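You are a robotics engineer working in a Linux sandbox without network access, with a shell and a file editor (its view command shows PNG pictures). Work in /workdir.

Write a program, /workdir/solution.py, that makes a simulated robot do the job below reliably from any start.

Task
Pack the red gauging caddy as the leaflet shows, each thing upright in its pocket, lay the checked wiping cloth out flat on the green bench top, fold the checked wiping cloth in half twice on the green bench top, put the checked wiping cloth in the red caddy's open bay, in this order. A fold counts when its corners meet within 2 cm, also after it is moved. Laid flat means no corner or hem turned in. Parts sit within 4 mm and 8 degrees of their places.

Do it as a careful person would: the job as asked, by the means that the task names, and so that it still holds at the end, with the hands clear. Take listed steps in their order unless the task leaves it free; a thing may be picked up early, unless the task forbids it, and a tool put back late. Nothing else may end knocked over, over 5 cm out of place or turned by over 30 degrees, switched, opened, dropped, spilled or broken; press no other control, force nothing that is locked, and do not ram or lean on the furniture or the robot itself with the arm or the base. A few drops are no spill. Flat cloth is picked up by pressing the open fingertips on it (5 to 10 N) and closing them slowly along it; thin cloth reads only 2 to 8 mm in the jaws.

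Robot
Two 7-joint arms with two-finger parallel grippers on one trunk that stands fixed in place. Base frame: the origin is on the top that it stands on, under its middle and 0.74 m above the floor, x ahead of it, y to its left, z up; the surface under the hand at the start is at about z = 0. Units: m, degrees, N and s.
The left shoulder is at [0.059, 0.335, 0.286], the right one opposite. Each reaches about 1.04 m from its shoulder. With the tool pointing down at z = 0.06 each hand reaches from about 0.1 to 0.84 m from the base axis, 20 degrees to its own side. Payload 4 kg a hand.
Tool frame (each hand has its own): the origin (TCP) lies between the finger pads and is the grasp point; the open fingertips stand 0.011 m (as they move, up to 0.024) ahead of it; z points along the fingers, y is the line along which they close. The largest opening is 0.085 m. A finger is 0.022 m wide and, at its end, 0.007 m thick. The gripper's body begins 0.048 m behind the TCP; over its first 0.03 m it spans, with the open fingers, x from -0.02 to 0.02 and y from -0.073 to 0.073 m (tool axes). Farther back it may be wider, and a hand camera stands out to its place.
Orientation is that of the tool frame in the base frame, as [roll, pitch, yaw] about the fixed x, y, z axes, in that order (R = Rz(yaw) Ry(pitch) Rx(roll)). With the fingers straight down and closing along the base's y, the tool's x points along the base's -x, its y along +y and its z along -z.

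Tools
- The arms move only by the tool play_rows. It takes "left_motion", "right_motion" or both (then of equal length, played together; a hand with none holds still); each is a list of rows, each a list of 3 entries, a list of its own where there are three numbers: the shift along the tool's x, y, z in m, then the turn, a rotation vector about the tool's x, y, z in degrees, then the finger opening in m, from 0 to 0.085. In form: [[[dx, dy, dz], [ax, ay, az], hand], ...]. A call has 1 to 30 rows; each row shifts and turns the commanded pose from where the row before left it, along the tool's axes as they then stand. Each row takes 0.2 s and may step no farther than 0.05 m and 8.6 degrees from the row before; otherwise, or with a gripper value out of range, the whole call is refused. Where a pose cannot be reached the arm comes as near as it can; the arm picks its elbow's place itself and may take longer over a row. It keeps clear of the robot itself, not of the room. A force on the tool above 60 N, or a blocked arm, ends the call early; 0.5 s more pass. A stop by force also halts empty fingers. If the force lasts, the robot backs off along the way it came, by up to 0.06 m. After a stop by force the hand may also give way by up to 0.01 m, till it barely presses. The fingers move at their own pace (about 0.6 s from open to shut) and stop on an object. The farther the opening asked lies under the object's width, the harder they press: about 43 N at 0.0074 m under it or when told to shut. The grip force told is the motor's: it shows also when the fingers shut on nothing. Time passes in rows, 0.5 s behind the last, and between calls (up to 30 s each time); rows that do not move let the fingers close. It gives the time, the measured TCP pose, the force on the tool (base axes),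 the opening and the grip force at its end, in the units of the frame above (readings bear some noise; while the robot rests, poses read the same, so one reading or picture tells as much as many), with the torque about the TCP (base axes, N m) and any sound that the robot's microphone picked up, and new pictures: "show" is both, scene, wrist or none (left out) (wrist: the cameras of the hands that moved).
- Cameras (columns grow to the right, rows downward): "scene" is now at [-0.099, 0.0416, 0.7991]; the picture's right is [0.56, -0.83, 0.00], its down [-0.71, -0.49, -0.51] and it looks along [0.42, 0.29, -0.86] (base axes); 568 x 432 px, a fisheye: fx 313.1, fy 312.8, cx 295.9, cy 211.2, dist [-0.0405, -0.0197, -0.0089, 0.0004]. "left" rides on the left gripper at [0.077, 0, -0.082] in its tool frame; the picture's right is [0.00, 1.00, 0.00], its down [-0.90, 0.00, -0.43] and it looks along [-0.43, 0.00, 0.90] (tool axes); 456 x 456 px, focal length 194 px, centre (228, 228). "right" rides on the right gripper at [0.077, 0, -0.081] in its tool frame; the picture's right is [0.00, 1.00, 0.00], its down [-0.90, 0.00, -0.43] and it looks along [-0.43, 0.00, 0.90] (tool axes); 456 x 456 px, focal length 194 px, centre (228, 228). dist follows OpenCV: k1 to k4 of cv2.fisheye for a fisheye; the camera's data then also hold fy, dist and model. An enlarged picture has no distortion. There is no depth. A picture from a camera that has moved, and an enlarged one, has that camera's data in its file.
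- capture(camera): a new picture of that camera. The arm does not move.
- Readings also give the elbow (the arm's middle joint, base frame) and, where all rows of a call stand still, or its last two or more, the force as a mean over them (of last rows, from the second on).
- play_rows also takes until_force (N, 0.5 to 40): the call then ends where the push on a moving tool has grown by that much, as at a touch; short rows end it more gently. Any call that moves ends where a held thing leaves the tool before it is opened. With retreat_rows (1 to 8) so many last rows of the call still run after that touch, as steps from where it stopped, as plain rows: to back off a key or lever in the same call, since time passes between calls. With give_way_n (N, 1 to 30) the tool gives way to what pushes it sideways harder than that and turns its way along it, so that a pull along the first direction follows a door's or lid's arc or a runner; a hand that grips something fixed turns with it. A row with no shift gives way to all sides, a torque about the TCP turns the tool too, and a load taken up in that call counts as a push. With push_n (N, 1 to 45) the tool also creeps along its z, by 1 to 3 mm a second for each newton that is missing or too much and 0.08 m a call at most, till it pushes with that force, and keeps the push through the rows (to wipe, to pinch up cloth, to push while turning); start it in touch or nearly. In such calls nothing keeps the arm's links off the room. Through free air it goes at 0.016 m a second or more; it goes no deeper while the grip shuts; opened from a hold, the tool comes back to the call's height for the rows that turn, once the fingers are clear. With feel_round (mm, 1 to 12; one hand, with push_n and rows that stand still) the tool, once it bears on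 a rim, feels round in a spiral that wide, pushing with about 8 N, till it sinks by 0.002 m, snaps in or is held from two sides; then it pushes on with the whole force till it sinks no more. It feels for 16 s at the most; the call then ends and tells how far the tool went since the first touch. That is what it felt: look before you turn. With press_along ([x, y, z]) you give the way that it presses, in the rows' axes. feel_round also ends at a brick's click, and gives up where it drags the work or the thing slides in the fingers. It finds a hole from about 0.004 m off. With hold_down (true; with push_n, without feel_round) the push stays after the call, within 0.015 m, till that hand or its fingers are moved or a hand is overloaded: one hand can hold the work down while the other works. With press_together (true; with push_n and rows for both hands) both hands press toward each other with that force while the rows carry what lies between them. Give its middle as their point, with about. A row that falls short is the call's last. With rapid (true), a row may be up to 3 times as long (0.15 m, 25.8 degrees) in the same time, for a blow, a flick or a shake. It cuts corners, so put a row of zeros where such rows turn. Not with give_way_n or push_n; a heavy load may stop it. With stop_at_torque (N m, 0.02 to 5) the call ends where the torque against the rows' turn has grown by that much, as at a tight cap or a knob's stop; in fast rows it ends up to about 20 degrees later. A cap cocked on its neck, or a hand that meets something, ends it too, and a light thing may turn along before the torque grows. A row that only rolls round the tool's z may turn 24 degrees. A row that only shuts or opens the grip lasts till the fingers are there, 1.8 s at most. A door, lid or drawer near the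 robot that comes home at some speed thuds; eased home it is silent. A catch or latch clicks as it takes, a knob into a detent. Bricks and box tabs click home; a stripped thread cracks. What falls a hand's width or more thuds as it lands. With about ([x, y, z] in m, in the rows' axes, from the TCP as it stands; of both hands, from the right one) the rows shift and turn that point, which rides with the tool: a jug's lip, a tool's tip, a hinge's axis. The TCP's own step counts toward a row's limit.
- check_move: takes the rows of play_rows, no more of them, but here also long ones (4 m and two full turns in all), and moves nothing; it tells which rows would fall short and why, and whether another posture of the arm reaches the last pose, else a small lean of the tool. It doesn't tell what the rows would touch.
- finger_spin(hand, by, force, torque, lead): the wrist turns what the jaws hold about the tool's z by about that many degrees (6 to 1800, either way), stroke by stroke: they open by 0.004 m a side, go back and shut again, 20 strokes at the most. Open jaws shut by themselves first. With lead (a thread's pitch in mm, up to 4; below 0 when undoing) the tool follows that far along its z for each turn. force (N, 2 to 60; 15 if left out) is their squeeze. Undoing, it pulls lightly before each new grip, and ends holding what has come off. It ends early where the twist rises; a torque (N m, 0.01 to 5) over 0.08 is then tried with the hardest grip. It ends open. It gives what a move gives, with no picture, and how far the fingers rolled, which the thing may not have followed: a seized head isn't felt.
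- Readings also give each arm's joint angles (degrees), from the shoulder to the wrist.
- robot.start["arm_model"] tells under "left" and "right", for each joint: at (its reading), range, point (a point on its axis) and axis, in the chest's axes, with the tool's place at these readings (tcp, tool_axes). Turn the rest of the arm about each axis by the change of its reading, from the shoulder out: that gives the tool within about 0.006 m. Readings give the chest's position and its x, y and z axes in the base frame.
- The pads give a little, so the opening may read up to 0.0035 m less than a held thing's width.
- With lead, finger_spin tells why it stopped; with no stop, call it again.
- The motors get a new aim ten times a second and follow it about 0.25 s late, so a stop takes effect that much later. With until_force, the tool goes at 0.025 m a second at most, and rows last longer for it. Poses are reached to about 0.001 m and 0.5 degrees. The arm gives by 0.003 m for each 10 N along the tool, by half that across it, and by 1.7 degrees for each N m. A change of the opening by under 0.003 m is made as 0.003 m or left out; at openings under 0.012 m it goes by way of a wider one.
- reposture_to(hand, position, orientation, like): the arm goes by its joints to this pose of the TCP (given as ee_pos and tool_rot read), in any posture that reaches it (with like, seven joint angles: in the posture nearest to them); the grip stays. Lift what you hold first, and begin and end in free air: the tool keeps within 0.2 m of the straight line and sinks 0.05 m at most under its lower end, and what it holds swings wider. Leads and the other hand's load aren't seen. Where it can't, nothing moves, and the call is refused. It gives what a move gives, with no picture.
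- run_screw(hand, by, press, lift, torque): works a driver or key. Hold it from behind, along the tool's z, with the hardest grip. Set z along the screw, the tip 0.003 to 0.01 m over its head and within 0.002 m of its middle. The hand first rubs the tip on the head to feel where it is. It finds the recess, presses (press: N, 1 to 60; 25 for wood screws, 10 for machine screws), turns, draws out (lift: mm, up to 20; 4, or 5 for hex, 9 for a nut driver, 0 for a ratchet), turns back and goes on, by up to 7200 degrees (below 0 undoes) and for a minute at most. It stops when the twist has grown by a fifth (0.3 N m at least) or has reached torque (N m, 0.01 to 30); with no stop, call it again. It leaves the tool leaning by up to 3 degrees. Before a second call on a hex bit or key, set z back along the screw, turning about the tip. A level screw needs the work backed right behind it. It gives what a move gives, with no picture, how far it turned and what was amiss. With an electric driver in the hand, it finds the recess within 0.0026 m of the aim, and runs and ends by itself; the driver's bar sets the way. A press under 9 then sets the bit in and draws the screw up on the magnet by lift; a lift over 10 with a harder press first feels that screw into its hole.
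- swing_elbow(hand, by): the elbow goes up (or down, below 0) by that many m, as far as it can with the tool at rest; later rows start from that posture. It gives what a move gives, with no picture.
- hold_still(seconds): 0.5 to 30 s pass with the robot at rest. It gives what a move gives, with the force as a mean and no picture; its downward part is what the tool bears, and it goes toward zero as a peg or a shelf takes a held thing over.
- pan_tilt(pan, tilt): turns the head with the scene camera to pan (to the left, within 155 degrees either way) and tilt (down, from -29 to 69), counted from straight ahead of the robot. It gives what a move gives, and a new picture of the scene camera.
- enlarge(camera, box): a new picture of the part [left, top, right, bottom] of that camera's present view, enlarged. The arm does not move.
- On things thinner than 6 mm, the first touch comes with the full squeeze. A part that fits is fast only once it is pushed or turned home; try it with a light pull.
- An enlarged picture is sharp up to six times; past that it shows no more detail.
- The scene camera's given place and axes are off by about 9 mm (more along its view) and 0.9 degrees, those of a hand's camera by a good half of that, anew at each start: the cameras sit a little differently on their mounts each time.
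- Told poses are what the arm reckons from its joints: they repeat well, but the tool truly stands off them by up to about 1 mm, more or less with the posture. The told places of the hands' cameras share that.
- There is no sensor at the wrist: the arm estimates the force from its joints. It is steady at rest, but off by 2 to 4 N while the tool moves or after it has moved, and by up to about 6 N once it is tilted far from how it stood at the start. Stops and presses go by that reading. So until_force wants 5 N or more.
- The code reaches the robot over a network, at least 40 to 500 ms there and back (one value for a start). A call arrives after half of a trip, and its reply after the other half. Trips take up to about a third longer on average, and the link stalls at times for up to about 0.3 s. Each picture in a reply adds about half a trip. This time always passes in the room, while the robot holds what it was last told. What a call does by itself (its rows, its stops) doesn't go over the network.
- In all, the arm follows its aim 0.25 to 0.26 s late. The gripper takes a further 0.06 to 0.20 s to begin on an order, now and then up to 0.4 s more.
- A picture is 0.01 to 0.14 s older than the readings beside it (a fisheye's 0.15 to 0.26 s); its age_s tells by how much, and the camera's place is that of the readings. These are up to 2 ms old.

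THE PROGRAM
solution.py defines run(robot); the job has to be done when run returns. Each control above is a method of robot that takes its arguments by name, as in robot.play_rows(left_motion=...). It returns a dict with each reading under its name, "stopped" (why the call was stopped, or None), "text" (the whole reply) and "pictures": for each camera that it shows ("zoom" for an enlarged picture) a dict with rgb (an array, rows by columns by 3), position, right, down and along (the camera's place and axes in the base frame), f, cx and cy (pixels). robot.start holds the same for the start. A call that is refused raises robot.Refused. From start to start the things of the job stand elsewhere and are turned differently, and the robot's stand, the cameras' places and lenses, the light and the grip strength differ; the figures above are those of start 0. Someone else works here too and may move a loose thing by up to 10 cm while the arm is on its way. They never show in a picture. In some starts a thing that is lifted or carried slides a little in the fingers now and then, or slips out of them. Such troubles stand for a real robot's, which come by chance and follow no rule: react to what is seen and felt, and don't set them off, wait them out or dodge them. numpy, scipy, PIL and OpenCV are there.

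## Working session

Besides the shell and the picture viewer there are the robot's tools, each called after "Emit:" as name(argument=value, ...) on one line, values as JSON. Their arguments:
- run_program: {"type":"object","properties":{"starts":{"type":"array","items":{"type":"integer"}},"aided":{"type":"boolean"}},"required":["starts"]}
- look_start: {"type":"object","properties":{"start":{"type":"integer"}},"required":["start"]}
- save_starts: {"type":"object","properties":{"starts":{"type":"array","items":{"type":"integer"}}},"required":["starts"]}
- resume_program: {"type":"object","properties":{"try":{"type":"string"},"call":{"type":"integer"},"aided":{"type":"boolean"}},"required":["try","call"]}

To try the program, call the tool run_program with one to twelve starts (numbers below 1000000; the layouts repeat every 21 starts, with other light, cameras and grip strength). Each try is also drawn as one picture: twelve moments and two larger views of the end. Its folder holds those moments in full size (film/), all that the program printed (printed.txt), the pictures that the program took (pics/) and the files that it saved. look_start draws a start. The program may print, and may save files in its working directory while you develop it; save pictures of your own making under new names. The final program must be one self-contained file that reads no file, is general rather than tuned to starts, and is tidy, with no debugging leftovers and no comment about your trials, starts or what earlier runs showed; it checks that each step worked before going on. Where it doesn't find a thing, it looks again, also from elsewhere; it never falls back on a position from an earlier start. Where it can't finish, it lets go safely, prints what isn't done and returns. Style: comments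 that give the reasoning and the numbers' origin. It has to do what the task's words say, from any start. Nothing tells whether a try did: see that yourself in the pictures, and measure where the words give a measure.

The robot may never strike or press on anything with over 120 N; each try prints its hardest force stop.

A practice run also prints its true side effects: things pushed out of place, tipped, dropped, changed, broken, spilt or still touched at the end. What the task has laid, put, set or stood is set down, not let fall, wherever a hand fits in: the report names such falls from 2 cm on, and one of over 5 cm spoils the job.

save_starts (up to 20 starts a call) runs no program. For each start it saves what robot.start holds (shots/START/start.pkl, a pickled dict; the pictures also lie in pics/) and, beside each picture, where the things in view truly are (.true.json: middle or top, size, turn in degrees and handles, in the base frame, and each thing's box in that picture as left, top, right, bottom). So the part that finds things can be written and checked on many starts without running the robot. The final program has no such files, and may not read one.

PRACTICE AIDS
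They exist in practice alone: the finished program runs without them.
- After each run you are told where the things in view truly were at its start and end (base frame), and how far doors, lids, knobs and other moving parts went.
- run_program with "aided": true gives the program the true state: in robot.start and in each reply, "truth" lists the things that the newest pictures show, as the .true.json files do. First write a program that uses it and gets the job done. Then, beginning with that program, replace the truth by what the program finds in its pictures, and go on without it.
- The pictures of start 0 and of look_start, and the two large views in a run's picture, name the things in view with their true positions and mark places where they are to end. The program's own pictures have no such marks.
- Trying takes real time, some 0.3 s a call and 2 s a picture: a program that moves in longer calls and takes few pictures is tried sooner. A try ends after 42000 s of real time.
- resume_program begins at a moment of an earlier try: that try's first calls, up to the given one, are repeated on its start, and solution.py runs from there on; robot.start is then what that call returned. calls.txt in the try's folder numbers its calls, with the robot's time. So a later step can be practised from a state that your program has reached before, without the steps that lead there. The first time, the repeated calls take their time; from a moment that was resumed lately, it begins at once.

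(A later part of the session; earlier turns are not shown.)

View /tmp/a.png

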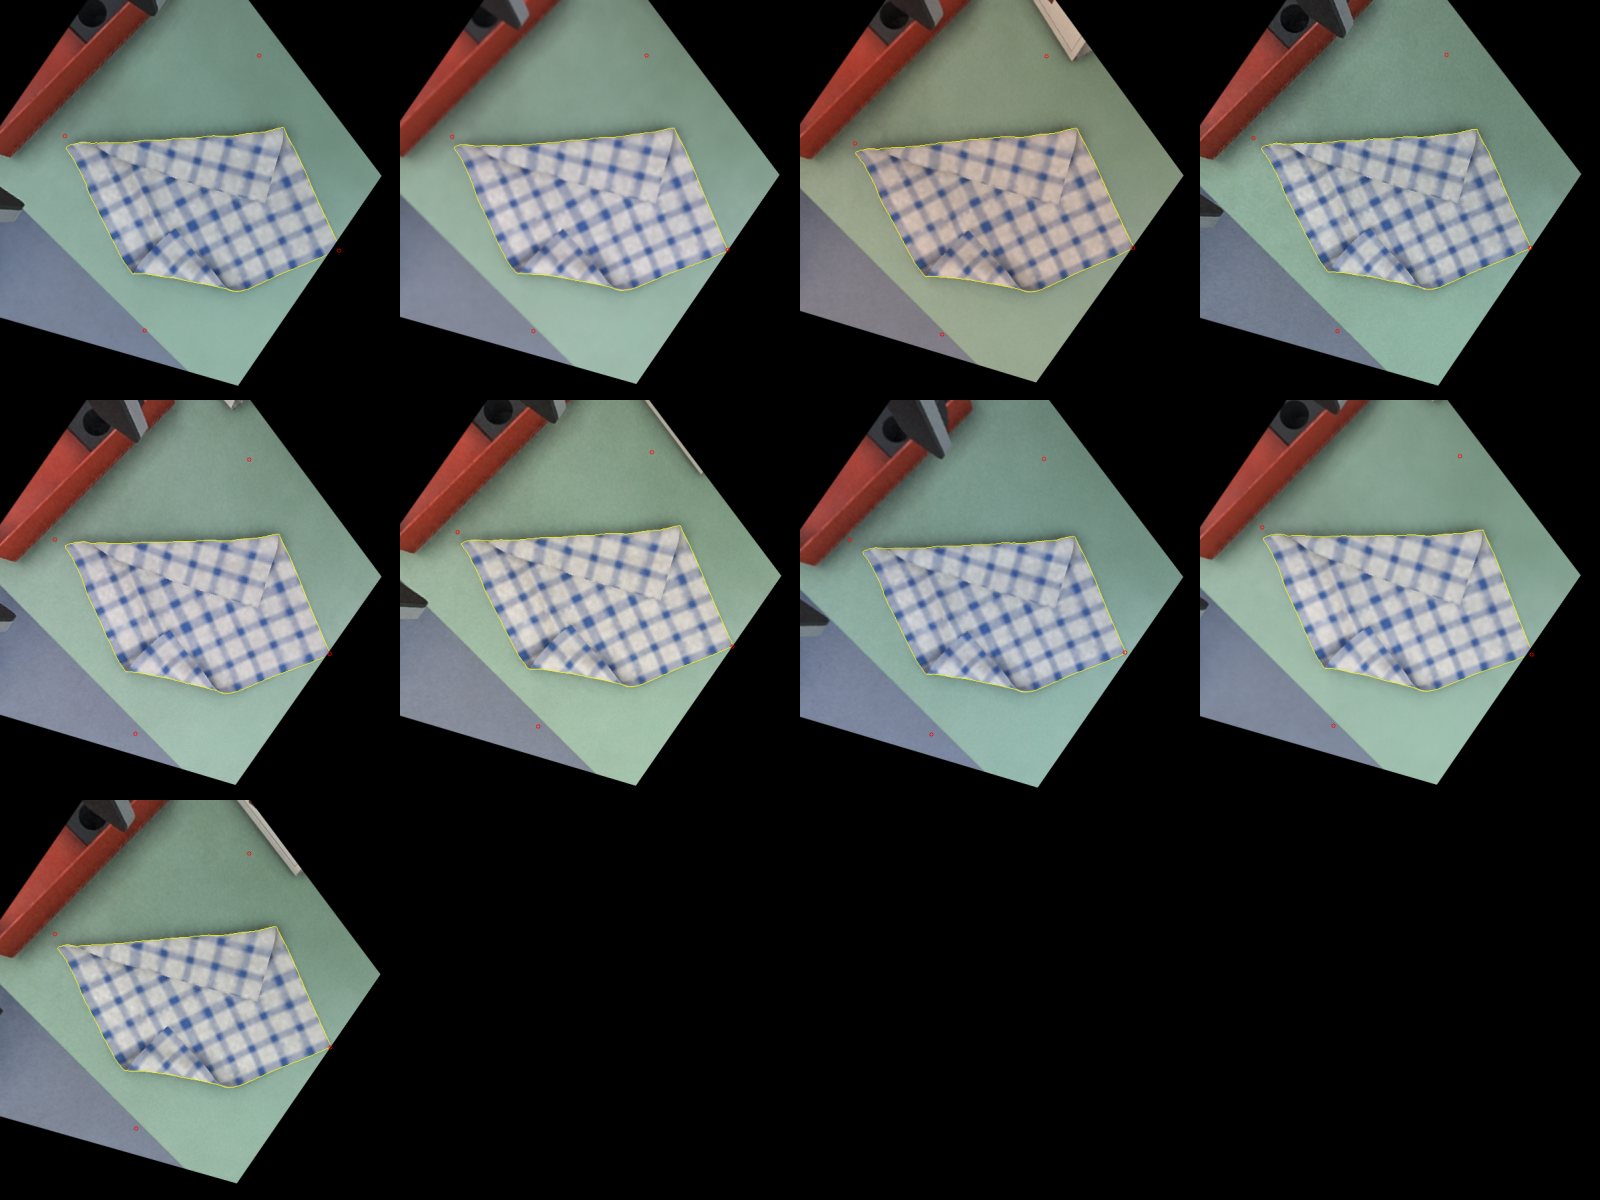

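```bash
cd /workdir; ls; wc -l src/*.py; cat src/p0.py
```

```text
col.py
cv.py
dev.py
e1.py
e10.py
e11.py
e12.py
e13.py
e14.py
e15.py
e16.py
e17.py
e2.py
e3.py
e4.py
e5.py
e6.py
e7.py
e8.py
e9.py
kin.py
lg.sh
lib0.py
lib1.py
lib2.py
lib3.py
lib4.py
lib5.py
lib6.py
meas.py
mk.py
mk2.py
mm.py
mont.py
pf.py
pics
pl.sh
plan.py
prof.py
runs
shots
solution.py
spyl.py
src
start0
t1.py
t2.py
t3.py
t4.py
t5.py
t6.py
vt.py
x1.py
  324 src/p0.py
   96 src/p1.py
  314 src/p2.py
  590 src/p3.py
   78 src/p4.py
 1402 total
"""Pack the gauging caddy, then spread, fold and stow the wiping cloth.

Lengths are in metres and angles in degrees, in the robot's base frame unless
said otherwise. Every place is found in the pictures; only the sizes of the
things and of the robot are built in.
"""
import itertools
from dataclasses import dataclass

import cv2
import numpy as np
from scipy import ndimage
from scipy.optimize import least_squares
from scipy.spatial.transform import Rotation


class GiveUp(Exception):
    """A step has failed and cannot be put right."""


# ---------------------------------------------------------------- geometry

UP = np.array([0.0, 0.0, 1.0])
NO_LEAN = np.zeros(3)
HANDS = ("left", "right")
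OTHER = {"left": "right", "right": "left"}
SHOULDER = {"left": np.array([0.059, 0.335, 0.286]),
            "right": np.array([0.059, -0.335, 0.286])}
# From the arm model: the wrist lies 0.31 behind the TCP, and the elbow's range
# keeps it 0.245 to 0.729 from the shoulder. Both ends are given a margin.
WRIST_TO_TCP = 0.31
WRIST_RANGE = (0.258, 0.703)
OPEN = 0.085


def length(v):
    return float(np.linalg.norm(v))


def unit(v):
    return np.asarray(v, float) / length(v)


def flat(v):
    """The point or vector, or several, with the height taken away."""
    return np.asarray(v, float)[..., :2] @ np.eye(2, 3)


def bearing(v):
    return float(np.degrees(np.arctan2(v[1], v[0])))


def towards(angle):
    """The level unit vector with that bearing."""
    return np.array([np.cos(np.radians(angle)), np.sin(np.radians(angle)), 0.0 * angle])


def wrap(angle):
    return (angle + 180) % 360 - 180


def left_of(v):
    return np.array([-v[1], v[0], 0.0])


def yawed(angle):
    """The rotation matrix about the upright axis."""
    return np.array([towards(angle), towards(angle + 90), UP]).T


def tilted(lean):
    """The rotation that tips the upright axis along `lean`, by its length."""
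    return Rotation.from_rotvec(left_of(lean), degrees=True).as_matrix()


def attitude(heading, lean=NO_LEAN):
    """The tool's rotation: fingers down, its camera on the side away from
    `heading`, and then its body tipped along the level vector `lean`."""
    return tilted(lean) @ yawed(heading) @ np.diag([-1.0, 1.0, -1.0])


def heading_and_lean(rot):
    """The inverse of attitude()."""
    body = -rot[:, 2]
    spread = length(body[:2])
    lean = flat(body) / max(spread, 1e-9) * np.degrees(np.arctan2(spread, body[2]))
    return bearing(-(tilted(-lean) @ rot)[:, 0]), lean


def wrist_turn(hand, point, heading):
    """How far the last joint stands from its stop, 0 to 360. It cannot pass
    the heading that points straight away from the arm's own base."""
    return (heading - bearing(point - SHOULDER[hand])) % 360


def wrist_distance(hand, point, rot):
    return length(point - rot[:, 2] * WRIST_TO_TCP - SHOULDER[hand])


def in_reach(hand, point, rot):
    return WRIST_RANGE[0] <= wrist_distance(hand, point, rot) <= WRIST_RANGE[1]


def lean_to_reach(hand, point):
    """The least lean, to or from the arm's base, that brings a TCP in reach."""
    outward = unit(flat(point - SHOULDER[hand]))
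    for angle in sorted(range(-60, 45), key=abs):
        rot = attitude(0, outward * angle)
        if in_reach(hand, point, rot):
            return outward * angle
    return NO_LEAN


def fingertip(opening):
    """How far the fingertips stand ahead of the TCP. They swing on links of
    0.057, from 0.011 when open to 0.024 when shut."""
    return 0.024 - 0.057 * (0.995 - np.sqrt(1 - (opening / 0.114 - 0.1) ** 2))


@dataclass
class Place:
    """Where something stands: its foot's middle and its turn."""
    at: np.ndarray
    yaw: float = 0.0

    def world(self, points):
        return np.asarray(points) @ yawed(self.yaw).T + self.at

    def local(self, points):
        return (np.asarray(points) - self.at) @ yawed(self.yaw)

    def moved(self, change):
        """This place shifted by change[:2] and turned by change[2], if given."""
        return Place(self.at + flat(change), self.yaw + sum(change[2:]))


# ---------------------------------------------------------------- pictures

class Picture:
    """A picture with its camera's place, corrected by the mount's error: a
    shift and a rotation vector (radians) in the axes of `carrier`."""

    def __init__(self, data, carrier, error):
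        self.data = data
        self.rgb = data["rgb"].astype(np.float32)
        self.carrier = carrier
        self.correct(error)

    def correct(self, error):
        data = self.data
        twist = Rotation.from_rotvec(self.carrier @ error[3:]).as_matrix()
        self.eye = np.array(data["position"]) + self.carrier @ error[:3]
        self.axes = np.array([data["right"], data["down"], data["along"]]) @ twist.T

    def pixel(self, points):
        """Column and row of points; whole numbers are the pixels' middles."""
        data = self.data
        seen = (points - self.eye) @ self.axes.T
        if data.get("model") == "fisheye":
            radius = np.maximum(np.hypot(seen[..., 0], seen[..., 1]), 1e-9)
            angle = np.arctan2(radius, seen[..., 2])
            bend = 1 + sum(k * angle ** (2 * i + 2) for i, k in enumerate(data["dist"]))
            # Beyond 1.1 rad the lens formula folds back into the picture.
            scale = np.where(angle < 1.1, angle * bend / radius, 1e6)
        else:
            scale = 1 / np.maximum(seen[..., 2], 1e-6)
        focal = [data["f"], data.get("fy", data["f"])]
        return seen[..., :2] * scale[..., None] * focal + [data["cx"] - 0.5, data["cy"] - 0.5]

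    def on_level(self, pixels, height):
        """Where the rays of pixels meet a level (for pictures without distortion)."""
        data = self.data
        slope = (pixels + 0.5 - [data["cx"], data["cy"]]) / data["f"]
        rays = slope @ self.axes[:2] + self.axes[2]
        return self.eye + rays * ((height - self.eye[2]) / rays[..., 2])[..., None]


def tones(rgb):
    """Lightness, warmth and greenness, as logarithms: exposure and colour cast
    then only add a constant to each."""
    red, green, blue = np.moveaxis(np.log(rgb + 4), -1, 0)
    return np.stack([green, (red - blue) / 2, green - (red + blue) / 2], -1)


BENCH_WARM, BENCH_GREEN = -0.03, 0.14  # the bench top's tones next to white paper


class TopView:
    """A picture redrawn on a level plane, as a map with square cells. Taller
    things appear as the shadows that a lamp at the camera would cast."""

    def __init__(self, picture, centre, half, cell, height=0.0):
        self.eye, self.cell, self.height = picture.eye, cell, height
        self.origin = flat(centre) - [half, half, -height]
        size = int(2 * half / cell) + 1
        self.grid = self.points(np.dstack(np.meshgrid(np.arange(size), np.arange(size))))
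        source = picture.pixel(self.grid).astype(np.float32)
        limit = np.array(picture.rgb.shape[1::-1]) - 1
        self.seen = ((source >= 0) & (source <= limit)).all(-1)
        self.rgb = cv2.remap(picture.rgb, np.clip(source, -9, 9999), None, cv2.INTER_LINEAR)
        # The bench top serves as the grey card for exposure and colour cast.
        raw = tones(cv2.GaussianBlur(self.rgb, (0, 0), 0.8))
        sample = tones(cv2.blur(picture.rgb, (5, 5))[::4, ::4]).reshape(-1, 3)
        bench = ((sample[:, 0] > 4.0) & (abs(sample[:, 1] - BENCH_WARM) < 0.14)
                 & (abs(sample[:, 2] - 0.16) < 0.08))
        card = np.median(sample[bench], 0) if bench.sum() > 50 else [4.9, BENCH_WARM, BENCH_GREEN]
        self.light, self.warm, self.green = np.moveaxis(raw - card + [0, BENCH_WARM, BENCH_GREEN], -1, 0)

    def points(self, cells):
        cells = np.asarray(cells, float)
        return self.origin + self.cell * np.concatenate([cells, cells[..., :1] * 0], -1)

    def cells(self, points):
        """The cells that hide, or are hidden by, points at any height."""
        rays = points - self.eye
        stretch = (self.height - self.eye[2]) / np.minimum(rays[..., 2:], -1e-3)
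        return (self.eye + rays * stretch - self.origin)[..., :2] / self.cell

    def read(self, layer, points, outside=0.0):
        cells = self.cells(points)
        return ndimage.map_coordinates(np.asarray(layer, np.float32), [cells[..., 1], cells[..., 0]],
                                       order=1, cval=outside)

    def coloured(self, hue, span, strength):
        """Cells whose hue (0 orange, 90 green, 180 blue) is that, and strong enough."""
        off = wrap(np.degrees(np.arctan2(self.green, self.warm)) - hue)
        return self.seen & (abs(off) < span) & (np.hypot(self.green, self.warm) > strength)

    def bench(self):
        return (self.seen & (abs(self.green - BENCH_GREEN) < 0.075) & (abs(self.warm - BENCH_WARM) < 0.1)
                & (self.light > -0.9))

    def disc(self, diameter):
        size = 2 * max(1, round(diameter / self.cell / 2)) + 1
        return cv2.getStructuringElement(cv2.MORPH_ELLIPSE, (size, size))

    def opened(self, mask, diameter):
        """The mask without its parts narrower than that."""
        return cv2.morphologyEx(mask.astype(np.uint8), cv2.MORPH_OPEN, self.disc(diameter)) > 0

    def closed(self, mask, diameter):
        """The mask with its gaps narrower than that filled."""
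        return cv2.morphologyEx(mask.astype(np.uint8), cv2.MORPH_CLOSE, self.disc(diameter)) > 0

    def grown(self, mask, diameter):
        return cv2.dilate(mask.astype(np.uint8), self.disc(diameter)) > 0

    def silhouette(self, points):
        """The mask of the cells that a convex body covers."""
        mask = np.zeros(self.seen.shape, np.uint8)
        corners = np.clip(hull(self.cells(points)), -30000, 30000)
        return cv2.fillConvexPoly(mask, np.round(corners).astype(np.int32), 1) > 0

    def blobs(self, mask, least_area):
        """The outlines of a mask's connected parts, as cells, largest first."""
        found, _ = cv2.findContours(mask.astype(np.uint8), cv2.RETR_EXTERNAL, cv2.CHAIN_APPROX_SIMPLE)
        found = [c[:, 0].astype(np.float32) for c in found
                 if cv2.contourArea(c) * self.cell ** 2 > least_area]
        return sorted(found, key=cv2.contourArea, reverse=True)


def hull(cells):
    return cv2.convexHull(np.asarray(cells, np.float32))[:, 0]


def overlap(one, other):
    """The shared area of two convex outlines over the area that either covers."""
    shared, _ = cv2.intersectConvexConvex(one, other)
    return shared / max(cv2.contourArea(one) + cv2.contourArea(other) - shared, 1e-9)


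COMPASS = np.array([towards(a)[:2] for a in range(0, 360, 10)]).T


def fit_outline(view, blob, points, start, turns, tolerance):
    """Shift (and turn) a convex body until its silhouette reaches as far as the
    blob in every direction. Directions that are off by more than the tolerance
    count little, so a part may be hidden. Gives the place and the overlap."""
    reach = (blob @ COMPASS).max(0) + 0.5

    def outline(change):
        return view.cells(start.moved(change).world(points))

    def misfit(change):
        return ((outline(change) @ COMPASS).max(0) - reach) * view.cell

    steps = np.array([0.0002, 0.0002, 0.2][:2 + turns])
    change = np.zeros(len(steps))
    for softness in (8, 4, 2, 1, 1, 1):
        error = misfit(change)
        slopes = np.array([misfit(change + step) - error for step in np.diag(steps)]).T
        weight = 1 / np.hypot(1, error / (tolerance * softness))
        change = change - steps * np.linalg.lstsq(slopes * weight[:, None], error * weight, rcond=1e-3)[0]
    return start.moved(change), overlap(hull(outline(change)), hull(blob))


def climb(score, place, step, least):
    """The nearest best place, by steps that halve whenever none of them helps."""
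    best = score(place)
    while step >= least:
        tries = [place.moved(np.multiply(way, [step, step, step * 400]))
                 for way in itertools.product((-1, 0, 1), repeat=3) if any(way)]
        scores = [score(other) for other in tries]
        if max(scores) > best:
            best, place = max(scores), tries[int(np.argmax(scores))]
        else:
            step /= 2
    return place, best


def fit_marks(view, marks, starts):
    """The place where a thing's marks (pairs of a mask and of points that should
    lie in it) fit best, and the share that do. Blurred masks draw it near first."""
    fits = [(place, 0.0) for place in starts]
    for blur, keep in ((0.015, 6), (0.007, 3), (0.003, 1)):
        layers = [(cv2.GaussianBlur(mask.astype(np.float32), (0, 0), blur / view.cell), points)
                  for mask, points in marks]

        def score(place):
            return np.mean([view.read(layer, place.world(points)).mean() for layer, points in layers])

        places = sorted((place for place, _ in fits), key=score, reverse=True)[:keep]
        fits = [climb(score, place, blur, blur / 4) for place in places]
    return fits[0] if fits else (None, 0.0)
```

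```bash
cd /workdir; cat src/p1.py; cat src/p4.py; cat mk2.py; cat src/x1.py 2>/dev/null || cat x1.py
```

```text
# ---------------------------------------------------------------- moving and looking

class Rig:
    """The robot, driven by poses in the base frame. A way is a list of stations:
    the TCP's place, the tool's rotation and the opening (None: as before)."""

    def __init__(self, robot):
        self.robot = robot
        self.last = robot.start
        self.asked = {hand: OPEN for hand in HANDS}
        self.mount = {camera: np.zeros(6) for camera in HANDS + ("scene",)}

    def pose(self, hand):
        rot = Rotation.from_euler("xyz", self.last[hand + "_tool_rot"], degrees=True)
        return np.array(self.last[hand + "_ee_pos"]), rot.as_matrix()

    def is_at(self, hand, point, within):
        return length(self.pose(hand)[0] - point) < within

    def width(self, hand):
        return self.last[hand + "_grip_width"]

    def rows(self, ways, step, turn):
        """Rows for one or both hands along their ways, in step with each other.
        The tool turns the way round that keeps the last joint off its stop."""
        rows = {hand: [] for hand in ways}
        now = {hand: (*self.pose(hand), self.asked[hand]) for hand in ways}
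        for stations in zip(*ways.values()):
            legs, count = {}, 1
            for hand, (goal, rot, opening) in zip(ways, stations):
                point, before, was = now[hand]
                now[hand] = (goal, before if rot is None else rot, was if opening is None else opening)
                (heading, lean), (new_heading, new_lean) = map(heading_and_lean, (before, now[hand][1]))
                swing = (wrist_turn(hand, goal, new_heading) - wrist_turn(hand, point, heading)
                         + wrap(bearing(goal - SHOULDER[hand]) - bearing(point - SHOULDER[hand])))
                legs[hand] = (goal - point, before, heading, swing, lean, new_lean - lean)
                angle = 1.03 * np.hypot(swing, length(new_lean - lean))
                count = max(count, int(np.ceil(max(length(goal - point) / step, angle / turn))))
            for hand, (shift, rot, heading, swing, lean, tip) in legs.items():
                for share in np.arange(1, count + 1) / count:
                    after = attitude(heading + swing * share, lean + tip * share)
                    rows[hand].append([(rot.T @ shift / count).tolist(),
                                       Rotation.from_matrix(rot.T @ after).as_rotvec(degrees=True).tolist(),
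                                       float(now[hand][2])])
                    rot = after
        return rows

    def play(self, rows, **options):
        """Play rows, 30 to a call. Gives the reason for an early stop, or None."""
        for first in range(0, len(next(iter(rows.values()))), 30):
            part = {hand + "_motion": rows[hand][first:first + 30] for hand in rows}
            self.last = self.robot.play_rows(**part, **options)
            for hand in rows:
                self.asked[hand] = part[hand + "_motion"][-1][2]
            if self.last["stopped"]:
                return self.last["stopped"]
        return None

    def move(self, hand, way, step=0.045, turn=8.3, **options):
        """A row may step 0.05 and turn 8.6 degrees; the defaults stay just under."""
        return self.play(self.rows({hand: way}, step, turn), **options)

    def jaws(self, hand, openings, **options):
        """Stand still and go through these openings, one to a row."""
        return self.play({hand: [[[0, 0, 0], [0, 0, 0], float(w)] for w in openings]}, **options)

    def rise(self, hand, height, opening=None):
        """Go straight up to that height, unless the TCP is higher already."""
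        point = self.pose(hand)[0]
        return self.move(hand, [(flat(point) + UP * max(height, point[2]), None, opening)])

    def can_follow(self, hand, way):
        rows = self.rows({hand: way}, 1.0, 60)[hand]
        try:
            reply = self.robot.check_move(**{hand + "_motion": rows})
        except self.robot.Refused:
            return False
        return not reply.get(hand + " hand would fall short")

    def picture(self, camera, data):
        axes = np.array([data["right"], data["down"], data["along"]]).T
        return Picture(data, axes if camera == "scene" else self.pose(camera)[1], self.mount[camera])

    def look(self, camera):
        return self.picture(camera, self.robot.capture(camera=camera)["pictures"][camera])

    def look_closely(self, camera, wide, points):
        """An enlarged picture of the part of `wide` that shows these points."""
        pixels = wide.pixel(points)
        size = np.array(wide.rgb.shape[1::-1])
        half = int(np.clip(np.ptp(pixels, axis=0).max() / 2 + 6, 40, size.min() // 2))
        x, y = np.clip((pixels.min(0) + pixels.max(0)) / 2, half, size - half).astype(int).tolist()
        reply = self.robot.enlarge(camera=camera, box=[x - half, y - half, x + half, y + half])
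        return self.picture(camera, reply["pictures"]["zoom"])


# ---------------------------------------------------------------- seeing the cloth

# The cloth is a square with eight checks to a side. Two of its hems run along the
# outer edge of a blue stripe, whose middle lies STRIPE from them.
SIDE, CHECK, STRIPE = 0.316, 0.0395, 0.0065
CORNERS = np.array([[1, 1, 0], [-1, 1, 0], [-1, -1, 0], [1, -1, 0]]) * SIDE / 2


def fit_line(points, along, tolerance):
    """A point and the direction of the line that most points lie on; `along` is a first guess."""
    middle = np.median(points, 0)
    for softness in (8, 4, 2, 1, 1):
        weight = 1 / (1 + ((points - middle) @ left_of(along) / (tolerance * softness)) ** 2) ** 2
        middle = weight @ points / weight.sum()
        x, y = (points - middle) @ along, (points - middle) @ left_of(along)
        along = unit(along + left_of(along) * (weight @ (x * y)) / (weight @ (x * x) + 1e-9))
    return middle, along


def mirrored(points, on, along):
    normal = left_of(along)
    return points - 2 * np.multiply.outer((points - on) @ normal, normal)


class ClothView(TopView):
    """A view of the cloth from above. Its outline is traced only where it borders
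    on the bench top: the floor and the leaflet are too like it in colour."""

    def __init__(self, picture, centre, room, half=0.3, cell=0.001):
        super().__init__(picture, centre, half, cell, height=0.003)
        self.room = room
        box = block(CADDY_SIZE) + 0.003 * np.sign(block(CADDY_SIZE))
        hidden = self.silhouette(room.caddy.world(box)) | self.grown(self.silhouette(room.leaflet.world(LEAFLET)), 0.02)
        self.top = self.seen & (self.green > 0.065) & (self.warm < 0.12) & (self.light > -1.3)
        plain = self.seen & ~hidden & (self.green <= 0.065) & (self.warm < 0.15) & (self.light > -1.3)
        plain &= self.grid @ room.bench.v < room.bench.edge - 0.003
        self.blue = -self.warm
        self.mask = np.zeros_like(plain)
        # The cloth is the patch with stripes, which make its blueness vary.
        for blob in self.blobs(self.opened(plain, 0.008), 0.004):
            inside = cv2.fillPoly(np.zeros(plain.shape, np.uint8), [blob.astype(np.int32)], 1) > 0
            if self.blue[inside].std() > 0.04:
                self.mask = plain & self.grown(inside, 0.008)
                break
        self.area = self.mask.sum() * cell ** 2
        rim = self.mask & self.grown(self.top, 2 * cell)
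        self.outline = flat(self.grid[rim])

    def corner(self, near, outward, within=0.03):
        """The point of the outline near a place that juts out farthest that way."""
        points = self.outline[np.linalg.norm(self.outline - near, axis=1) < within]
        return points[(points @ outward).argmax()] if len(points) else None

    def square(self):
        """Where the cloth would lie if it were flat: the square that holds the whole
        outline and has most of it on its sides."""
        def beyond(place):
            return abs(place.local(self.outline))[:, :2].max(1) - SIDE / 2

        def score(place):
            out = beyond(place)
            return np.mean(1 / (1 + (out / 0.003) ** 2) - np.clip(out - 0.003, 0, 0.03) * 100)

        starts = []
        for yaw in self.room.bench.yaw + np.arange(-25, 65, 3):
            local = self.outline @ yawed(yaw)
            ends = np.array([local.min(0) + SIDE / 2, local.max(0) - SIDE / 2])
            starts += [Place(yawed(yaw) @ [x, y, 0], yaw) for x in ends[:, 0] for y in ends[:, 1]]
        return climb(score, max(starts, key=score), 0.004, 0.0005)[0]

    def stripes(self, points, across):
        """The stripes' wave at these points, whose places across the stripes are given:
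        its strength, and how far from across = 0 the nearest stripe's middle lies."""
        blue = self.read(self.blue, points)
        wave = np.mean((blue - blue.mean()) * np.exp(2j * np.pi * across / CHECK))
        return abs(wave), np.angle(wave) * CHECK / (2 * np.pi)
# mk2.py [exp.py] -> solution.py = src/p*.py (+ dev.py + exp)
import sys,glob
s=''.join(open(f).read() for f in sorted(glob.glob('/workdir/src/p*.py')))
if len(sys.argv)>1: s+=open('/workdir/dev.py').read()+''.join(open(f).read() for f in sys.argv[1:])
open('/workdir/solution.py','w').write(s); compile(s,'solution.py','exec')
trace(None, 'calibrate', 'locate_caddy'); trace(Packer, 'plan', 'take', 'put_in', 'is_seated', 'missing' ) if False else trace(Packer, 'plan', 'take', 'put_in', 'is_seated')
_c = Packer.confirm
def confirm(self, thing, grip):
    e = truth_err(thing); r = _c(self, thing, grip); log('confirm', r, 'err before', mm(e), 'after', mm(truth_err(thing))); return r
Packer.confirm = confirm
_s = Worker.survey
def survey(self):
    _s(self); log('survey', [(t.kind.name[-6:], mm(truth_err(t))) for t in self.room.things if not t.packed], 'missing', [k.name for k in self.missing()], show(self.room.leaflet))
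Worker.survey = survey
_p = Packer.put_in
def put_in(self, grip, step):
    log('  held w %.1f' % (self.rig.width(grip.hand) * 1000), 'aim', mm(grip.pose(self.seat(step), grip.putting)[0])); return _p(self, grip, step)
Packer.put_in = put_in
def run(robot):
    DEV['verbose'] = True
    rig = DEV['rig'] = Rig(Spy(robot)); w = Packer(rig)
    try:
        w.get_bearings(); w.pack(); w.park('left'); w.park('right'); rig.look('scene'); log('DONE')
    except GiveUp as e: log('GIVEUP', e)
    except Exception: log(traceback.format_exc())
    log('real', time.time() - T0)
```

```bash
cd /workdir; cat src/p2.py
```

```text
# ---------------------------------------------------------------- the rigid things

def rings(*profile):
    """Points on a turned body, from pairs of radius and height."""
    return np.array([towards(a) * r + UP * z for r, z in profile for a in range(0, 360, 15)])


def block(size, rounding=0.0):
    """Points on a box that stands on the origin, with rounded edges."""
    signs = np.array(list(itertools.product((-1, 1), repeat=3)))
    core = signs * (np.array(size) / 2 - rounding) + UP * size[2] / 2
    ball = [unit(v) for v in itertools.product((-1, 0, 1), repeat=3) if any(v)]
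    return np.unique((core[:, None] + rounding * np.array(ball)).reshape(-1, 3), axis=0)


@dataclass(frozen=True, eq=False)
class Kind:
    """One sort of thing; the sizes are measured from close pictures."""
    name: str
    tiers: tuple       # radius and top of the cylinders that enclose it, from the foot up
    painted: np.ndarray  # points on the part that has the tell-tale colour
    colour: tuple      # its hue, the span allowed round it, and its least strength
    banded: bool       # whether a label or band may cut that colour in two
    grips: tuple       # heights for the fingertips and the widths there, best first
    round: bool = True

    @property
    def height(self):
        return self.tiers[-1][1]


BOTTLE = Kind("dip bottle", ((0.023, 0.076), (0.014, 0.095)),
              rings((0.01375, 0.079), (0.01375, 0.094), (0.013, 0.095)), (184, 30, 0.28), False,
              ((0.042, 0.045), (0.052, 0.045), (0.080, 0.0275)))
TAPE = Kind("dip tape", ((0.031, 0.064),), block((0.024, 0.060, 0.064), 0.004), (35, 20, 0.36), False,
            ((0.036, 0.024), (0.036, 0.060)), round=False)
GREEN_TUB = Kind("water paste tub", ((0.0195, 0.052),),
                 rings((0.018, 0), (0.019, 0.001), (0.0195, 0.051), (0.0185, 0.052)), (104, 22, 0.33), True,
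                 ((0.034, 0.039),))
PINK_TUB = Kind("fuel paste tub", ((0.0165, 0.058),),
                rings((0.015, 0), (0.016, 0.001), (0.0165, 0.057), (0.0155, 0.058)), (-70, 22, 0.24), True,
                ((0.036, 0.033),))
WEIGHT = Kind("dip weight", ((0.011, 0.088),),
              rings((0.010, 0), (0.011, 0.001), (0.011, 0.072), (0.0045, 0.088)), (42, 26, 0.25), True,
              ((0.048, 0.022), (0.060, 0.022)))
TORCH = Kind("safety torch", ((0.0135, 0.07), (0.016, 0.096)),
             rings((0.0125, 0), (0.0133, 0.001), (0.016, 0.076), (0.016, 0.096)), (2, 19, 0.27), True,
             ((0.070, 0.032),))
THERMOMETER = Kind("cased thermometer", ((0.007, 0.12), (0.009, 0.136)),
                   rings((0.009, 0.121), (0.009, 0.134), (0.0075, 0.136)), None, False,
                   ((0.108, 0.018),))
# The thermometer starts in a black holder that is screwed to the bench.
HOLDER_RADIUS, HOLDER_HEIGHT, HOLDER_FLOOR = 0.0225, 0.05, 0.004

# The caddy's own x runs across it and its y from the pockets to the open bay.
CADDY_SIZE = (0.202, 0.344, 0.038)
BAY_FLOOR, POCKET_FLOOR, BLOCK_TOP = 0.004, 0.008, 0.035
BLOCK_MIDDLE = np.array([0.0, -0.097, BLOCK_TOP])
BAY_MIDDLE = np.array([0.0, 0.071, 0.0])
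# The leaflet's steps in their order: what goes where, and the pocket's width.
POCKETS = [(BOTTLE, (0.068, -0.134), 0.0467), (BOTTLE, (0.006, -0.134), 0.0467),
           (TAPE, (-0.072, -0.130), 0.0248), (GREEN_TUB, (0.070, -0.060), 0.0386),
           (PINK_TUB, (0.018, -0.060), 0.0326), (WEIGHT, (-0.028, -0.054), 0.0224),
           (TORCH, (-0.070, -0.058), 0.0274), (THERMOMETER, (-0.031, -0.098), 0.0144)]
SLOT_LENGTH = 0.0607
# The leaflet is an A3 sheet on an easel; it faces its own +y and leans back.
LEAFLET_HALF, LEAFLET_SIDE = 0.21, ((0.0965, 0.0), (-0.0375, 0.265), (-0.0965, 0.0))
LEAFLET = np.array([[x, y, z] for x in (-LEAFLET_HALF, LEAFLET_HALF) for y, z in LEAFLET_SIDE])


@dataclass
class Bench:
    """The bench top: u runs along it away from the robot, v across it to the
    left, where its edge is free. Both count from the base frame's origin."""
    yaw: float
    near: float
    far: float
    wall: float
    edge: float

    @property
    def u(self):
        return towards(self.yaw)

    @property
    def v(self):
        return towards(self.yaw + 90)

    def at(self, u, v, z=0.0):
        return self.u * u + self.v * v + UP * z

    def corners(self, inset=0.0):
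        return np.array([self.at(u, v) for u in (self.near + inset, self.far - inset)
                         for v in (self.wall + inset, self.edge - inset)])


def find_bench(picture):
    """The rectangle round the green that lies about the robot."""
    view = TopView(picture, np.array([0.35, 0.3, 0.0]), 1.0, 0.004)
    parts = view.blobs(view.opened(view.bench(), 0.03), 0.01)
    if not parts:
        return None
    # Arms and things cut the top into pieces; green farther off is something else.
    whole = parts[0]
    for part in parts[1:]:
        if np.linalg.norm(part[:, None] - whole[None], axis=2).min() * view.cell < 0.3:
            whole = np.vstack([whole, part])
    box = view.points(cv2.boxPoints(cv2.minAreaRect(whole)))
    side = max(box[1] - box[0], box[2] - box[1], key=length)
    side = unit(side) * np.sign(side @ box.mean(0))
    along, across = box @ side, box @ left_of(side)
    return Bench(bearing(side), along.min(), along.max(), across.min(), across.max())


def patch(xs, ys, z, count=8):
    """A grid of points on a level rectangle."""
    return np.array([[x, y, z] for x in np.linspace(*xs, count) for y in np.linspace(*ys, count)])


def find_caddy(view):
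    """The caddy from its red bay and the dark block of pockets beside it."""
    red = view.coloured(-32, 20, 0.35)
    dark = view.seen & ~red & ~view.bench() & (view.light < -0.35)
    marks = [(red, patch((-0.09, 0.09), (-0.015, 0.16), 0.02)),
             (dark, patch((-0.092, 0.092), (-0.163, -0.031), BLOCK_TOP))]
    starts = [Place(view.points(bay.mean(0)) - yawed(yaw) @ BAY_MIDDLE, yaw)
              for bay in view.blobs(view.opened(red, 0.03), 0.006)[:3] for yaw in range(0, 360, 30)]
    place, score = fit_marks(view, marks, starts)
    return place if score > 0.6 else None


def find_leaflet(view, bench):
    """The leaflet from the edges of its paper against the bench top. Behind it
    is a wall of the same shade, so the rest of its outline tells nothing."""
    paper = (view.seen & view.silhouette(bench.corners(0.02)) & (view.green < 0.06)
             & (view.light > -0.25) & (np.hypot(view.green, view.warm) < 0.16))
    paper = view.opened(view.closed(view.opened(paper, 0.008), 0.02), 0.04)
    rim = view.grown(paper, 0.012) & view.grown(view.bench() & ~paper, 0.012)
    near, far = LEAFLET[:3], LEAFLET[3:]
    edges = [np.linspace(near[0], far[0], 36)]
    for foot, top, back in (near, far):
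        edges += [np.linspace(foot, (foot + top) / 2, 12), np.linspace(foot, back, 12)]
    # Any corner of the paper may be a corner of the sheet's foot.
    starts = [Place(corner - yawed(bench.yaw + turn) @ foot, bench.yaw + turn)
              for blob in view.blobs(paper, 0.02)
              for corner in view.points(cv2.approxPolyDP(blob, 0.012 / view.cell, True)[:, 0])
              for foot in (near[0], far[0]) for turn in range(-40, 41, 8)]
    place, score = fit_marks(view, [(rim, np.vstack(edges))], starts)
    return place if score > 0.3 else None


def sightings(view, kind, foot=0.0, hidden_below=0.0):
    """All places where something of this kind seems to stand upright with its
    foot at that height, each with its overlap, best first."""
    white = view.opened(view.seen & (view.light > 0.08) & (np.hypot(view.green, view.warm) < 0.09), 0.012)
    if kind.colour is None:
        mask = white
    else:
        # The caddy's red blurs into other hues at its edges.
        mask = view.coloured(*kind.colour) & ~view.grown(view.opened(view.coloured(-32, 12, 0.4), 0.002), 0.004)
        mask = view.closed(mask, 0.004) if kind.banded else view.opened(mask, 0.002)

    def joined(pairs, gap):
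        return [hull(np.vstack([one, other])) for one, other in pairs
                if np.linalg.norm(one[:, None] - other[None], axis=2).min() * view.cell < gap]

    blobs = [hull(blob) for blob in view.blobs(mask, 0.00006)[:12]]
    if kind.banded:
        blobs += joined(itertools.combinations(blobs[:6], 2), 0.07)
    if kind is TORCH:
        # Its lens may glare so that the thin rim round it is lost.
        blobs += joined(itertools.product(blobs, view.blobs(white, 0.0003)[:20]), 0.008)
    points = kind.painted.copy()
    points[:, 2] = np.maximum(points[:, 2], hidden_below - foot)
    middle = foot + (points[:, 2].min() + points[:, 2].max()) / 2
    found = []
    for blob in blobs:
        ray = view.points((blob.min(0) + blob.max(0)) / 2) - view.eye
        at = flat(view.eye + ray * (middle - view.eye[2]) / ray[2]) + UP * foot
        fits = [fit_outline(view, blob, points, Place(at, yaw), not kind.round, 0.0007)
                for yaw in ((0,) if kind.round else (0, 45, 90, 135))]
        found.append(max(fits, key=lambda fit: fit[1]))
    return sorted(found, key=lambda fit: -fit[1])


# ---------------------------------------------------------------- the pockets as a gauge

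def caddy_edges(filled, with_rim):
    """Points on the edges of the pockets from `filled` on, and on the block's
    border; their normals toward the lighter or redder side; which are border."""
    rows = []

    def rectangle(middle, size, border, sides):
        for side in sides:
            normal = towards(side)
            reach, half = abs(normal[:2]) @ size / 2, abs(normal[1::-1]) @ size / 2 - 0.004
            for shift in np.arange(-half, half, 0.004):
                rows.append((flat(middle) + normal * reach + left_of(normal) * shift, normal, border))

    for kind, middle, width in POCKETS[filled:]:
        if kind.round:
            for angle in np.linspace(0, 360, int(width * 1200), endpoint=False):
                rows.append((flat(middle) + towards(angle) * width / 2, towards(angle), False))
        else:
            rectangle(middle, (width, SLOT_LENGTH), False, (0, 90, 180, 270))
    if with_rim:
        rectangle(BLOCK_MIDDLE, (0.194, 0.142), True, (0, 90, 180, 270))
    points, normals, border = map(np.array, zip(*rows))
    return points + UP * BLOCK_TOP, normals, border


def edge_layers(rgb):
    """What rises across a pocket's edge (lightness) and the border (redness)."""
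    logs = np.log(rgb + 5)
    return logs.mean(-1), (logs[..., 0] - logs[..., 1]) / 2


def search_edges(picture, caddy, edges, span):
    """The place within `span` and 6 degrees where most edges rise as they should,
    and the share that do."""
    points, normals, border = edges
    view = TopView(picture, caddy.world(BLOCK_MIDDLE), 0.14 + span, 0.001, BLOCK_TOP)
    slopes = []
    for layer in edge_layers(view.rgb):
        slope = np.array([ndimage.gaussian_filter(layer, 1.5, order) for order in ((0, 1), (1, 0))])
        slopes.append(slope / np.hypot(np.hypot(*slope), 0.03) * view.seen)
    reach, best = int(span / view.cell), (caddy, -np.inf)
    for turn in np.arange(-6, 6.1, 1.5):
        place = caddy.moved([0, 0, turn])
        corners = np.round(view.cells(place.world(points))).astype(int) - reach
        total = sum(np.tensordot(normal[:2], slopes[int(b)][:, y:y + 2 * reach + 1, x:x + 2 * reach + 1], 1)
                    for (x, y), normal, b in zip(corners, normals @ yawed(place.yaw).T, border))
        y, x = np.unravel_index(total.argmax(), total.shape)
        if total.max() > best[1]:
            best = (place.moved(np.array([x - reach, y - reach]) * view.cell), total.max())
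    return best[0], best[1] / len(points)


def snap_edges(picture, caddy, edges, reach):
    """The pixels where the edges truly lie, and which of them were found."""
    points, normals, border = edges
    steps = np.arange(-reach - 0.001, reach + 0.001, 0.0002)
    pixels = picture.pixel(caddy.world(points[:, None] + normals[:, None] * steps[:, None]))
    light, red = (ndimage.map_coordinates(layer, [pixels[..., 1], pixels[..., 0]], order=1, cval=np.nan)
                  for layer in edge_layers(picture.rgb))
    rise = ndimage.gaussian_filter1d(np.where(border[:, None], red, light), 2, order=1)[:, 5:-5]
    peak = np.nan_to_num(rise).argmax(1)
    found = (np.nan_to_num(rise).max(1) > 0.01) & (peak > 0) & (peak < rise.shape[1] - 1)
    # From the bay's side the block's flank shows, as dark as its top.
    found &= ~(border & (normals[:, 1] > 0.5) & (caddy.local(picture.eye)[1] > points[:, 1]))
    return pixels[np.arange(len(peak)), peak + 5][found], found


def edge_errors(picture, caddy, edges, snapped):
    """How far each found edge lies beside the model's, in units of its scatter."""
    pixels, found = snapped
    off = caddy.local(picture.on_level(pixels, BLOCK_TOP)) - edges[0][found]
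    return (off * edges[1][found]).sum(1) / (0.0018 * (picture.eye[2] - BLOCK_TOP))


def softened(errors):
    """Errors whose squares grow only slowly for a wrong edge."""
    return np.sign(errors) * np.sqrt(np.log1p(errors ** 2))


def locate_caddy(picture, guess, filled, span):
    """The caddy's place in one picture, and the share of its edges that agree."""
    edges = caddy_edges(filled, True)
    caddy, _ = search_edges(picture, guess, edges, span)
    for reach in (0.003, 0.0015):
        snapped = snap_edges(picture, caddy, edges, reach)
        if snapped[1].sum() < 20:
            return guess, 0.0
        fit = least_squares(lambda x: softened(edge_errors(picture, caddy.moved(x), edges, snapped)),
                            np.zeros(3), x_scale=[1, 1, 500])
        caddy = caddy.moved(fit.x)
    return caddy, (abs(fit.fun) < 1.3).sum() / len(edges[0])


def calibrate(pictures, guess, mount_scatter, caddy_known=False):
    """A camera's mount error, the caddy's place and the share of edges that agree,
    from pictures of the empty pockets. Seen with the hand turned different ways,
    the mount's error turns along while the caddy stays."""
    edges, rimmed = caddy_edges(0, False), caddy_edges(0, True)

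    def search(picture, depth):
        picture.correct(np.concatenate([picture.carrier.T @ picture.data["along"] * depth, np.zeros(3)]))
        return search_edges(picture, guess, rimmed, 0.05)

    # An error along the view changes the scale, which a plain search cannot bridge.
    depth = max(np.arange(-0.018, 0.019, 0.006), key=lambda d: search(pictures[0], d)[1])
    places = [search(picture, depth)[0] for picture in pictures]
    # The unknowns count in units of their scatter. Each picture has a small error
    # of its own, since the tool stands up to 1 mm off its told pose.
    scatter = np.concatenate([[1e-5, 1e-5, 1e-3] if caddy_known else [0.05, 0.05, 10], mount_scatter]
                             + [[0.0006] * 3 + [0.0015] * 3] * len(pictures))

    def errors(scaled, snaps, soften):
        unknown = scaled * scatter
        parts = [scaled]
        for picture, snapped, own in zip(pictures, snaps, unknown[9:].reshape(-1, 6)):
            picture.correct(unknown[3:9] + own)
            parts.append(soften(edge_errors(picture, guess.moved(unknown[:3]), edges, snapped)) / 2)
        return np.concatenate(parts)

    scaled = np.zeros(len(scatter))
    for reach, soften in ((0.003, np.asarray), (0.003, softened), (0.0015, softened)):
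        snaps = [snap_edges(picture, place, edges, reach) for picture, place in zip(pictures, places)]
        scaled = least_squares(errors, scaled, args=(snaps, soften), max_nfev=15).x
        agreeing = (abs(errors(scaled, snaps, np.asarray)[len(scaled):]) < 1).sum()
        places = [guess.moved((scaled * scatter)[:3])] * len(pictures)
    return (scaled * scatter)[3:9], places[0], agreeing / len(edges[0]) / len(pictures)
```

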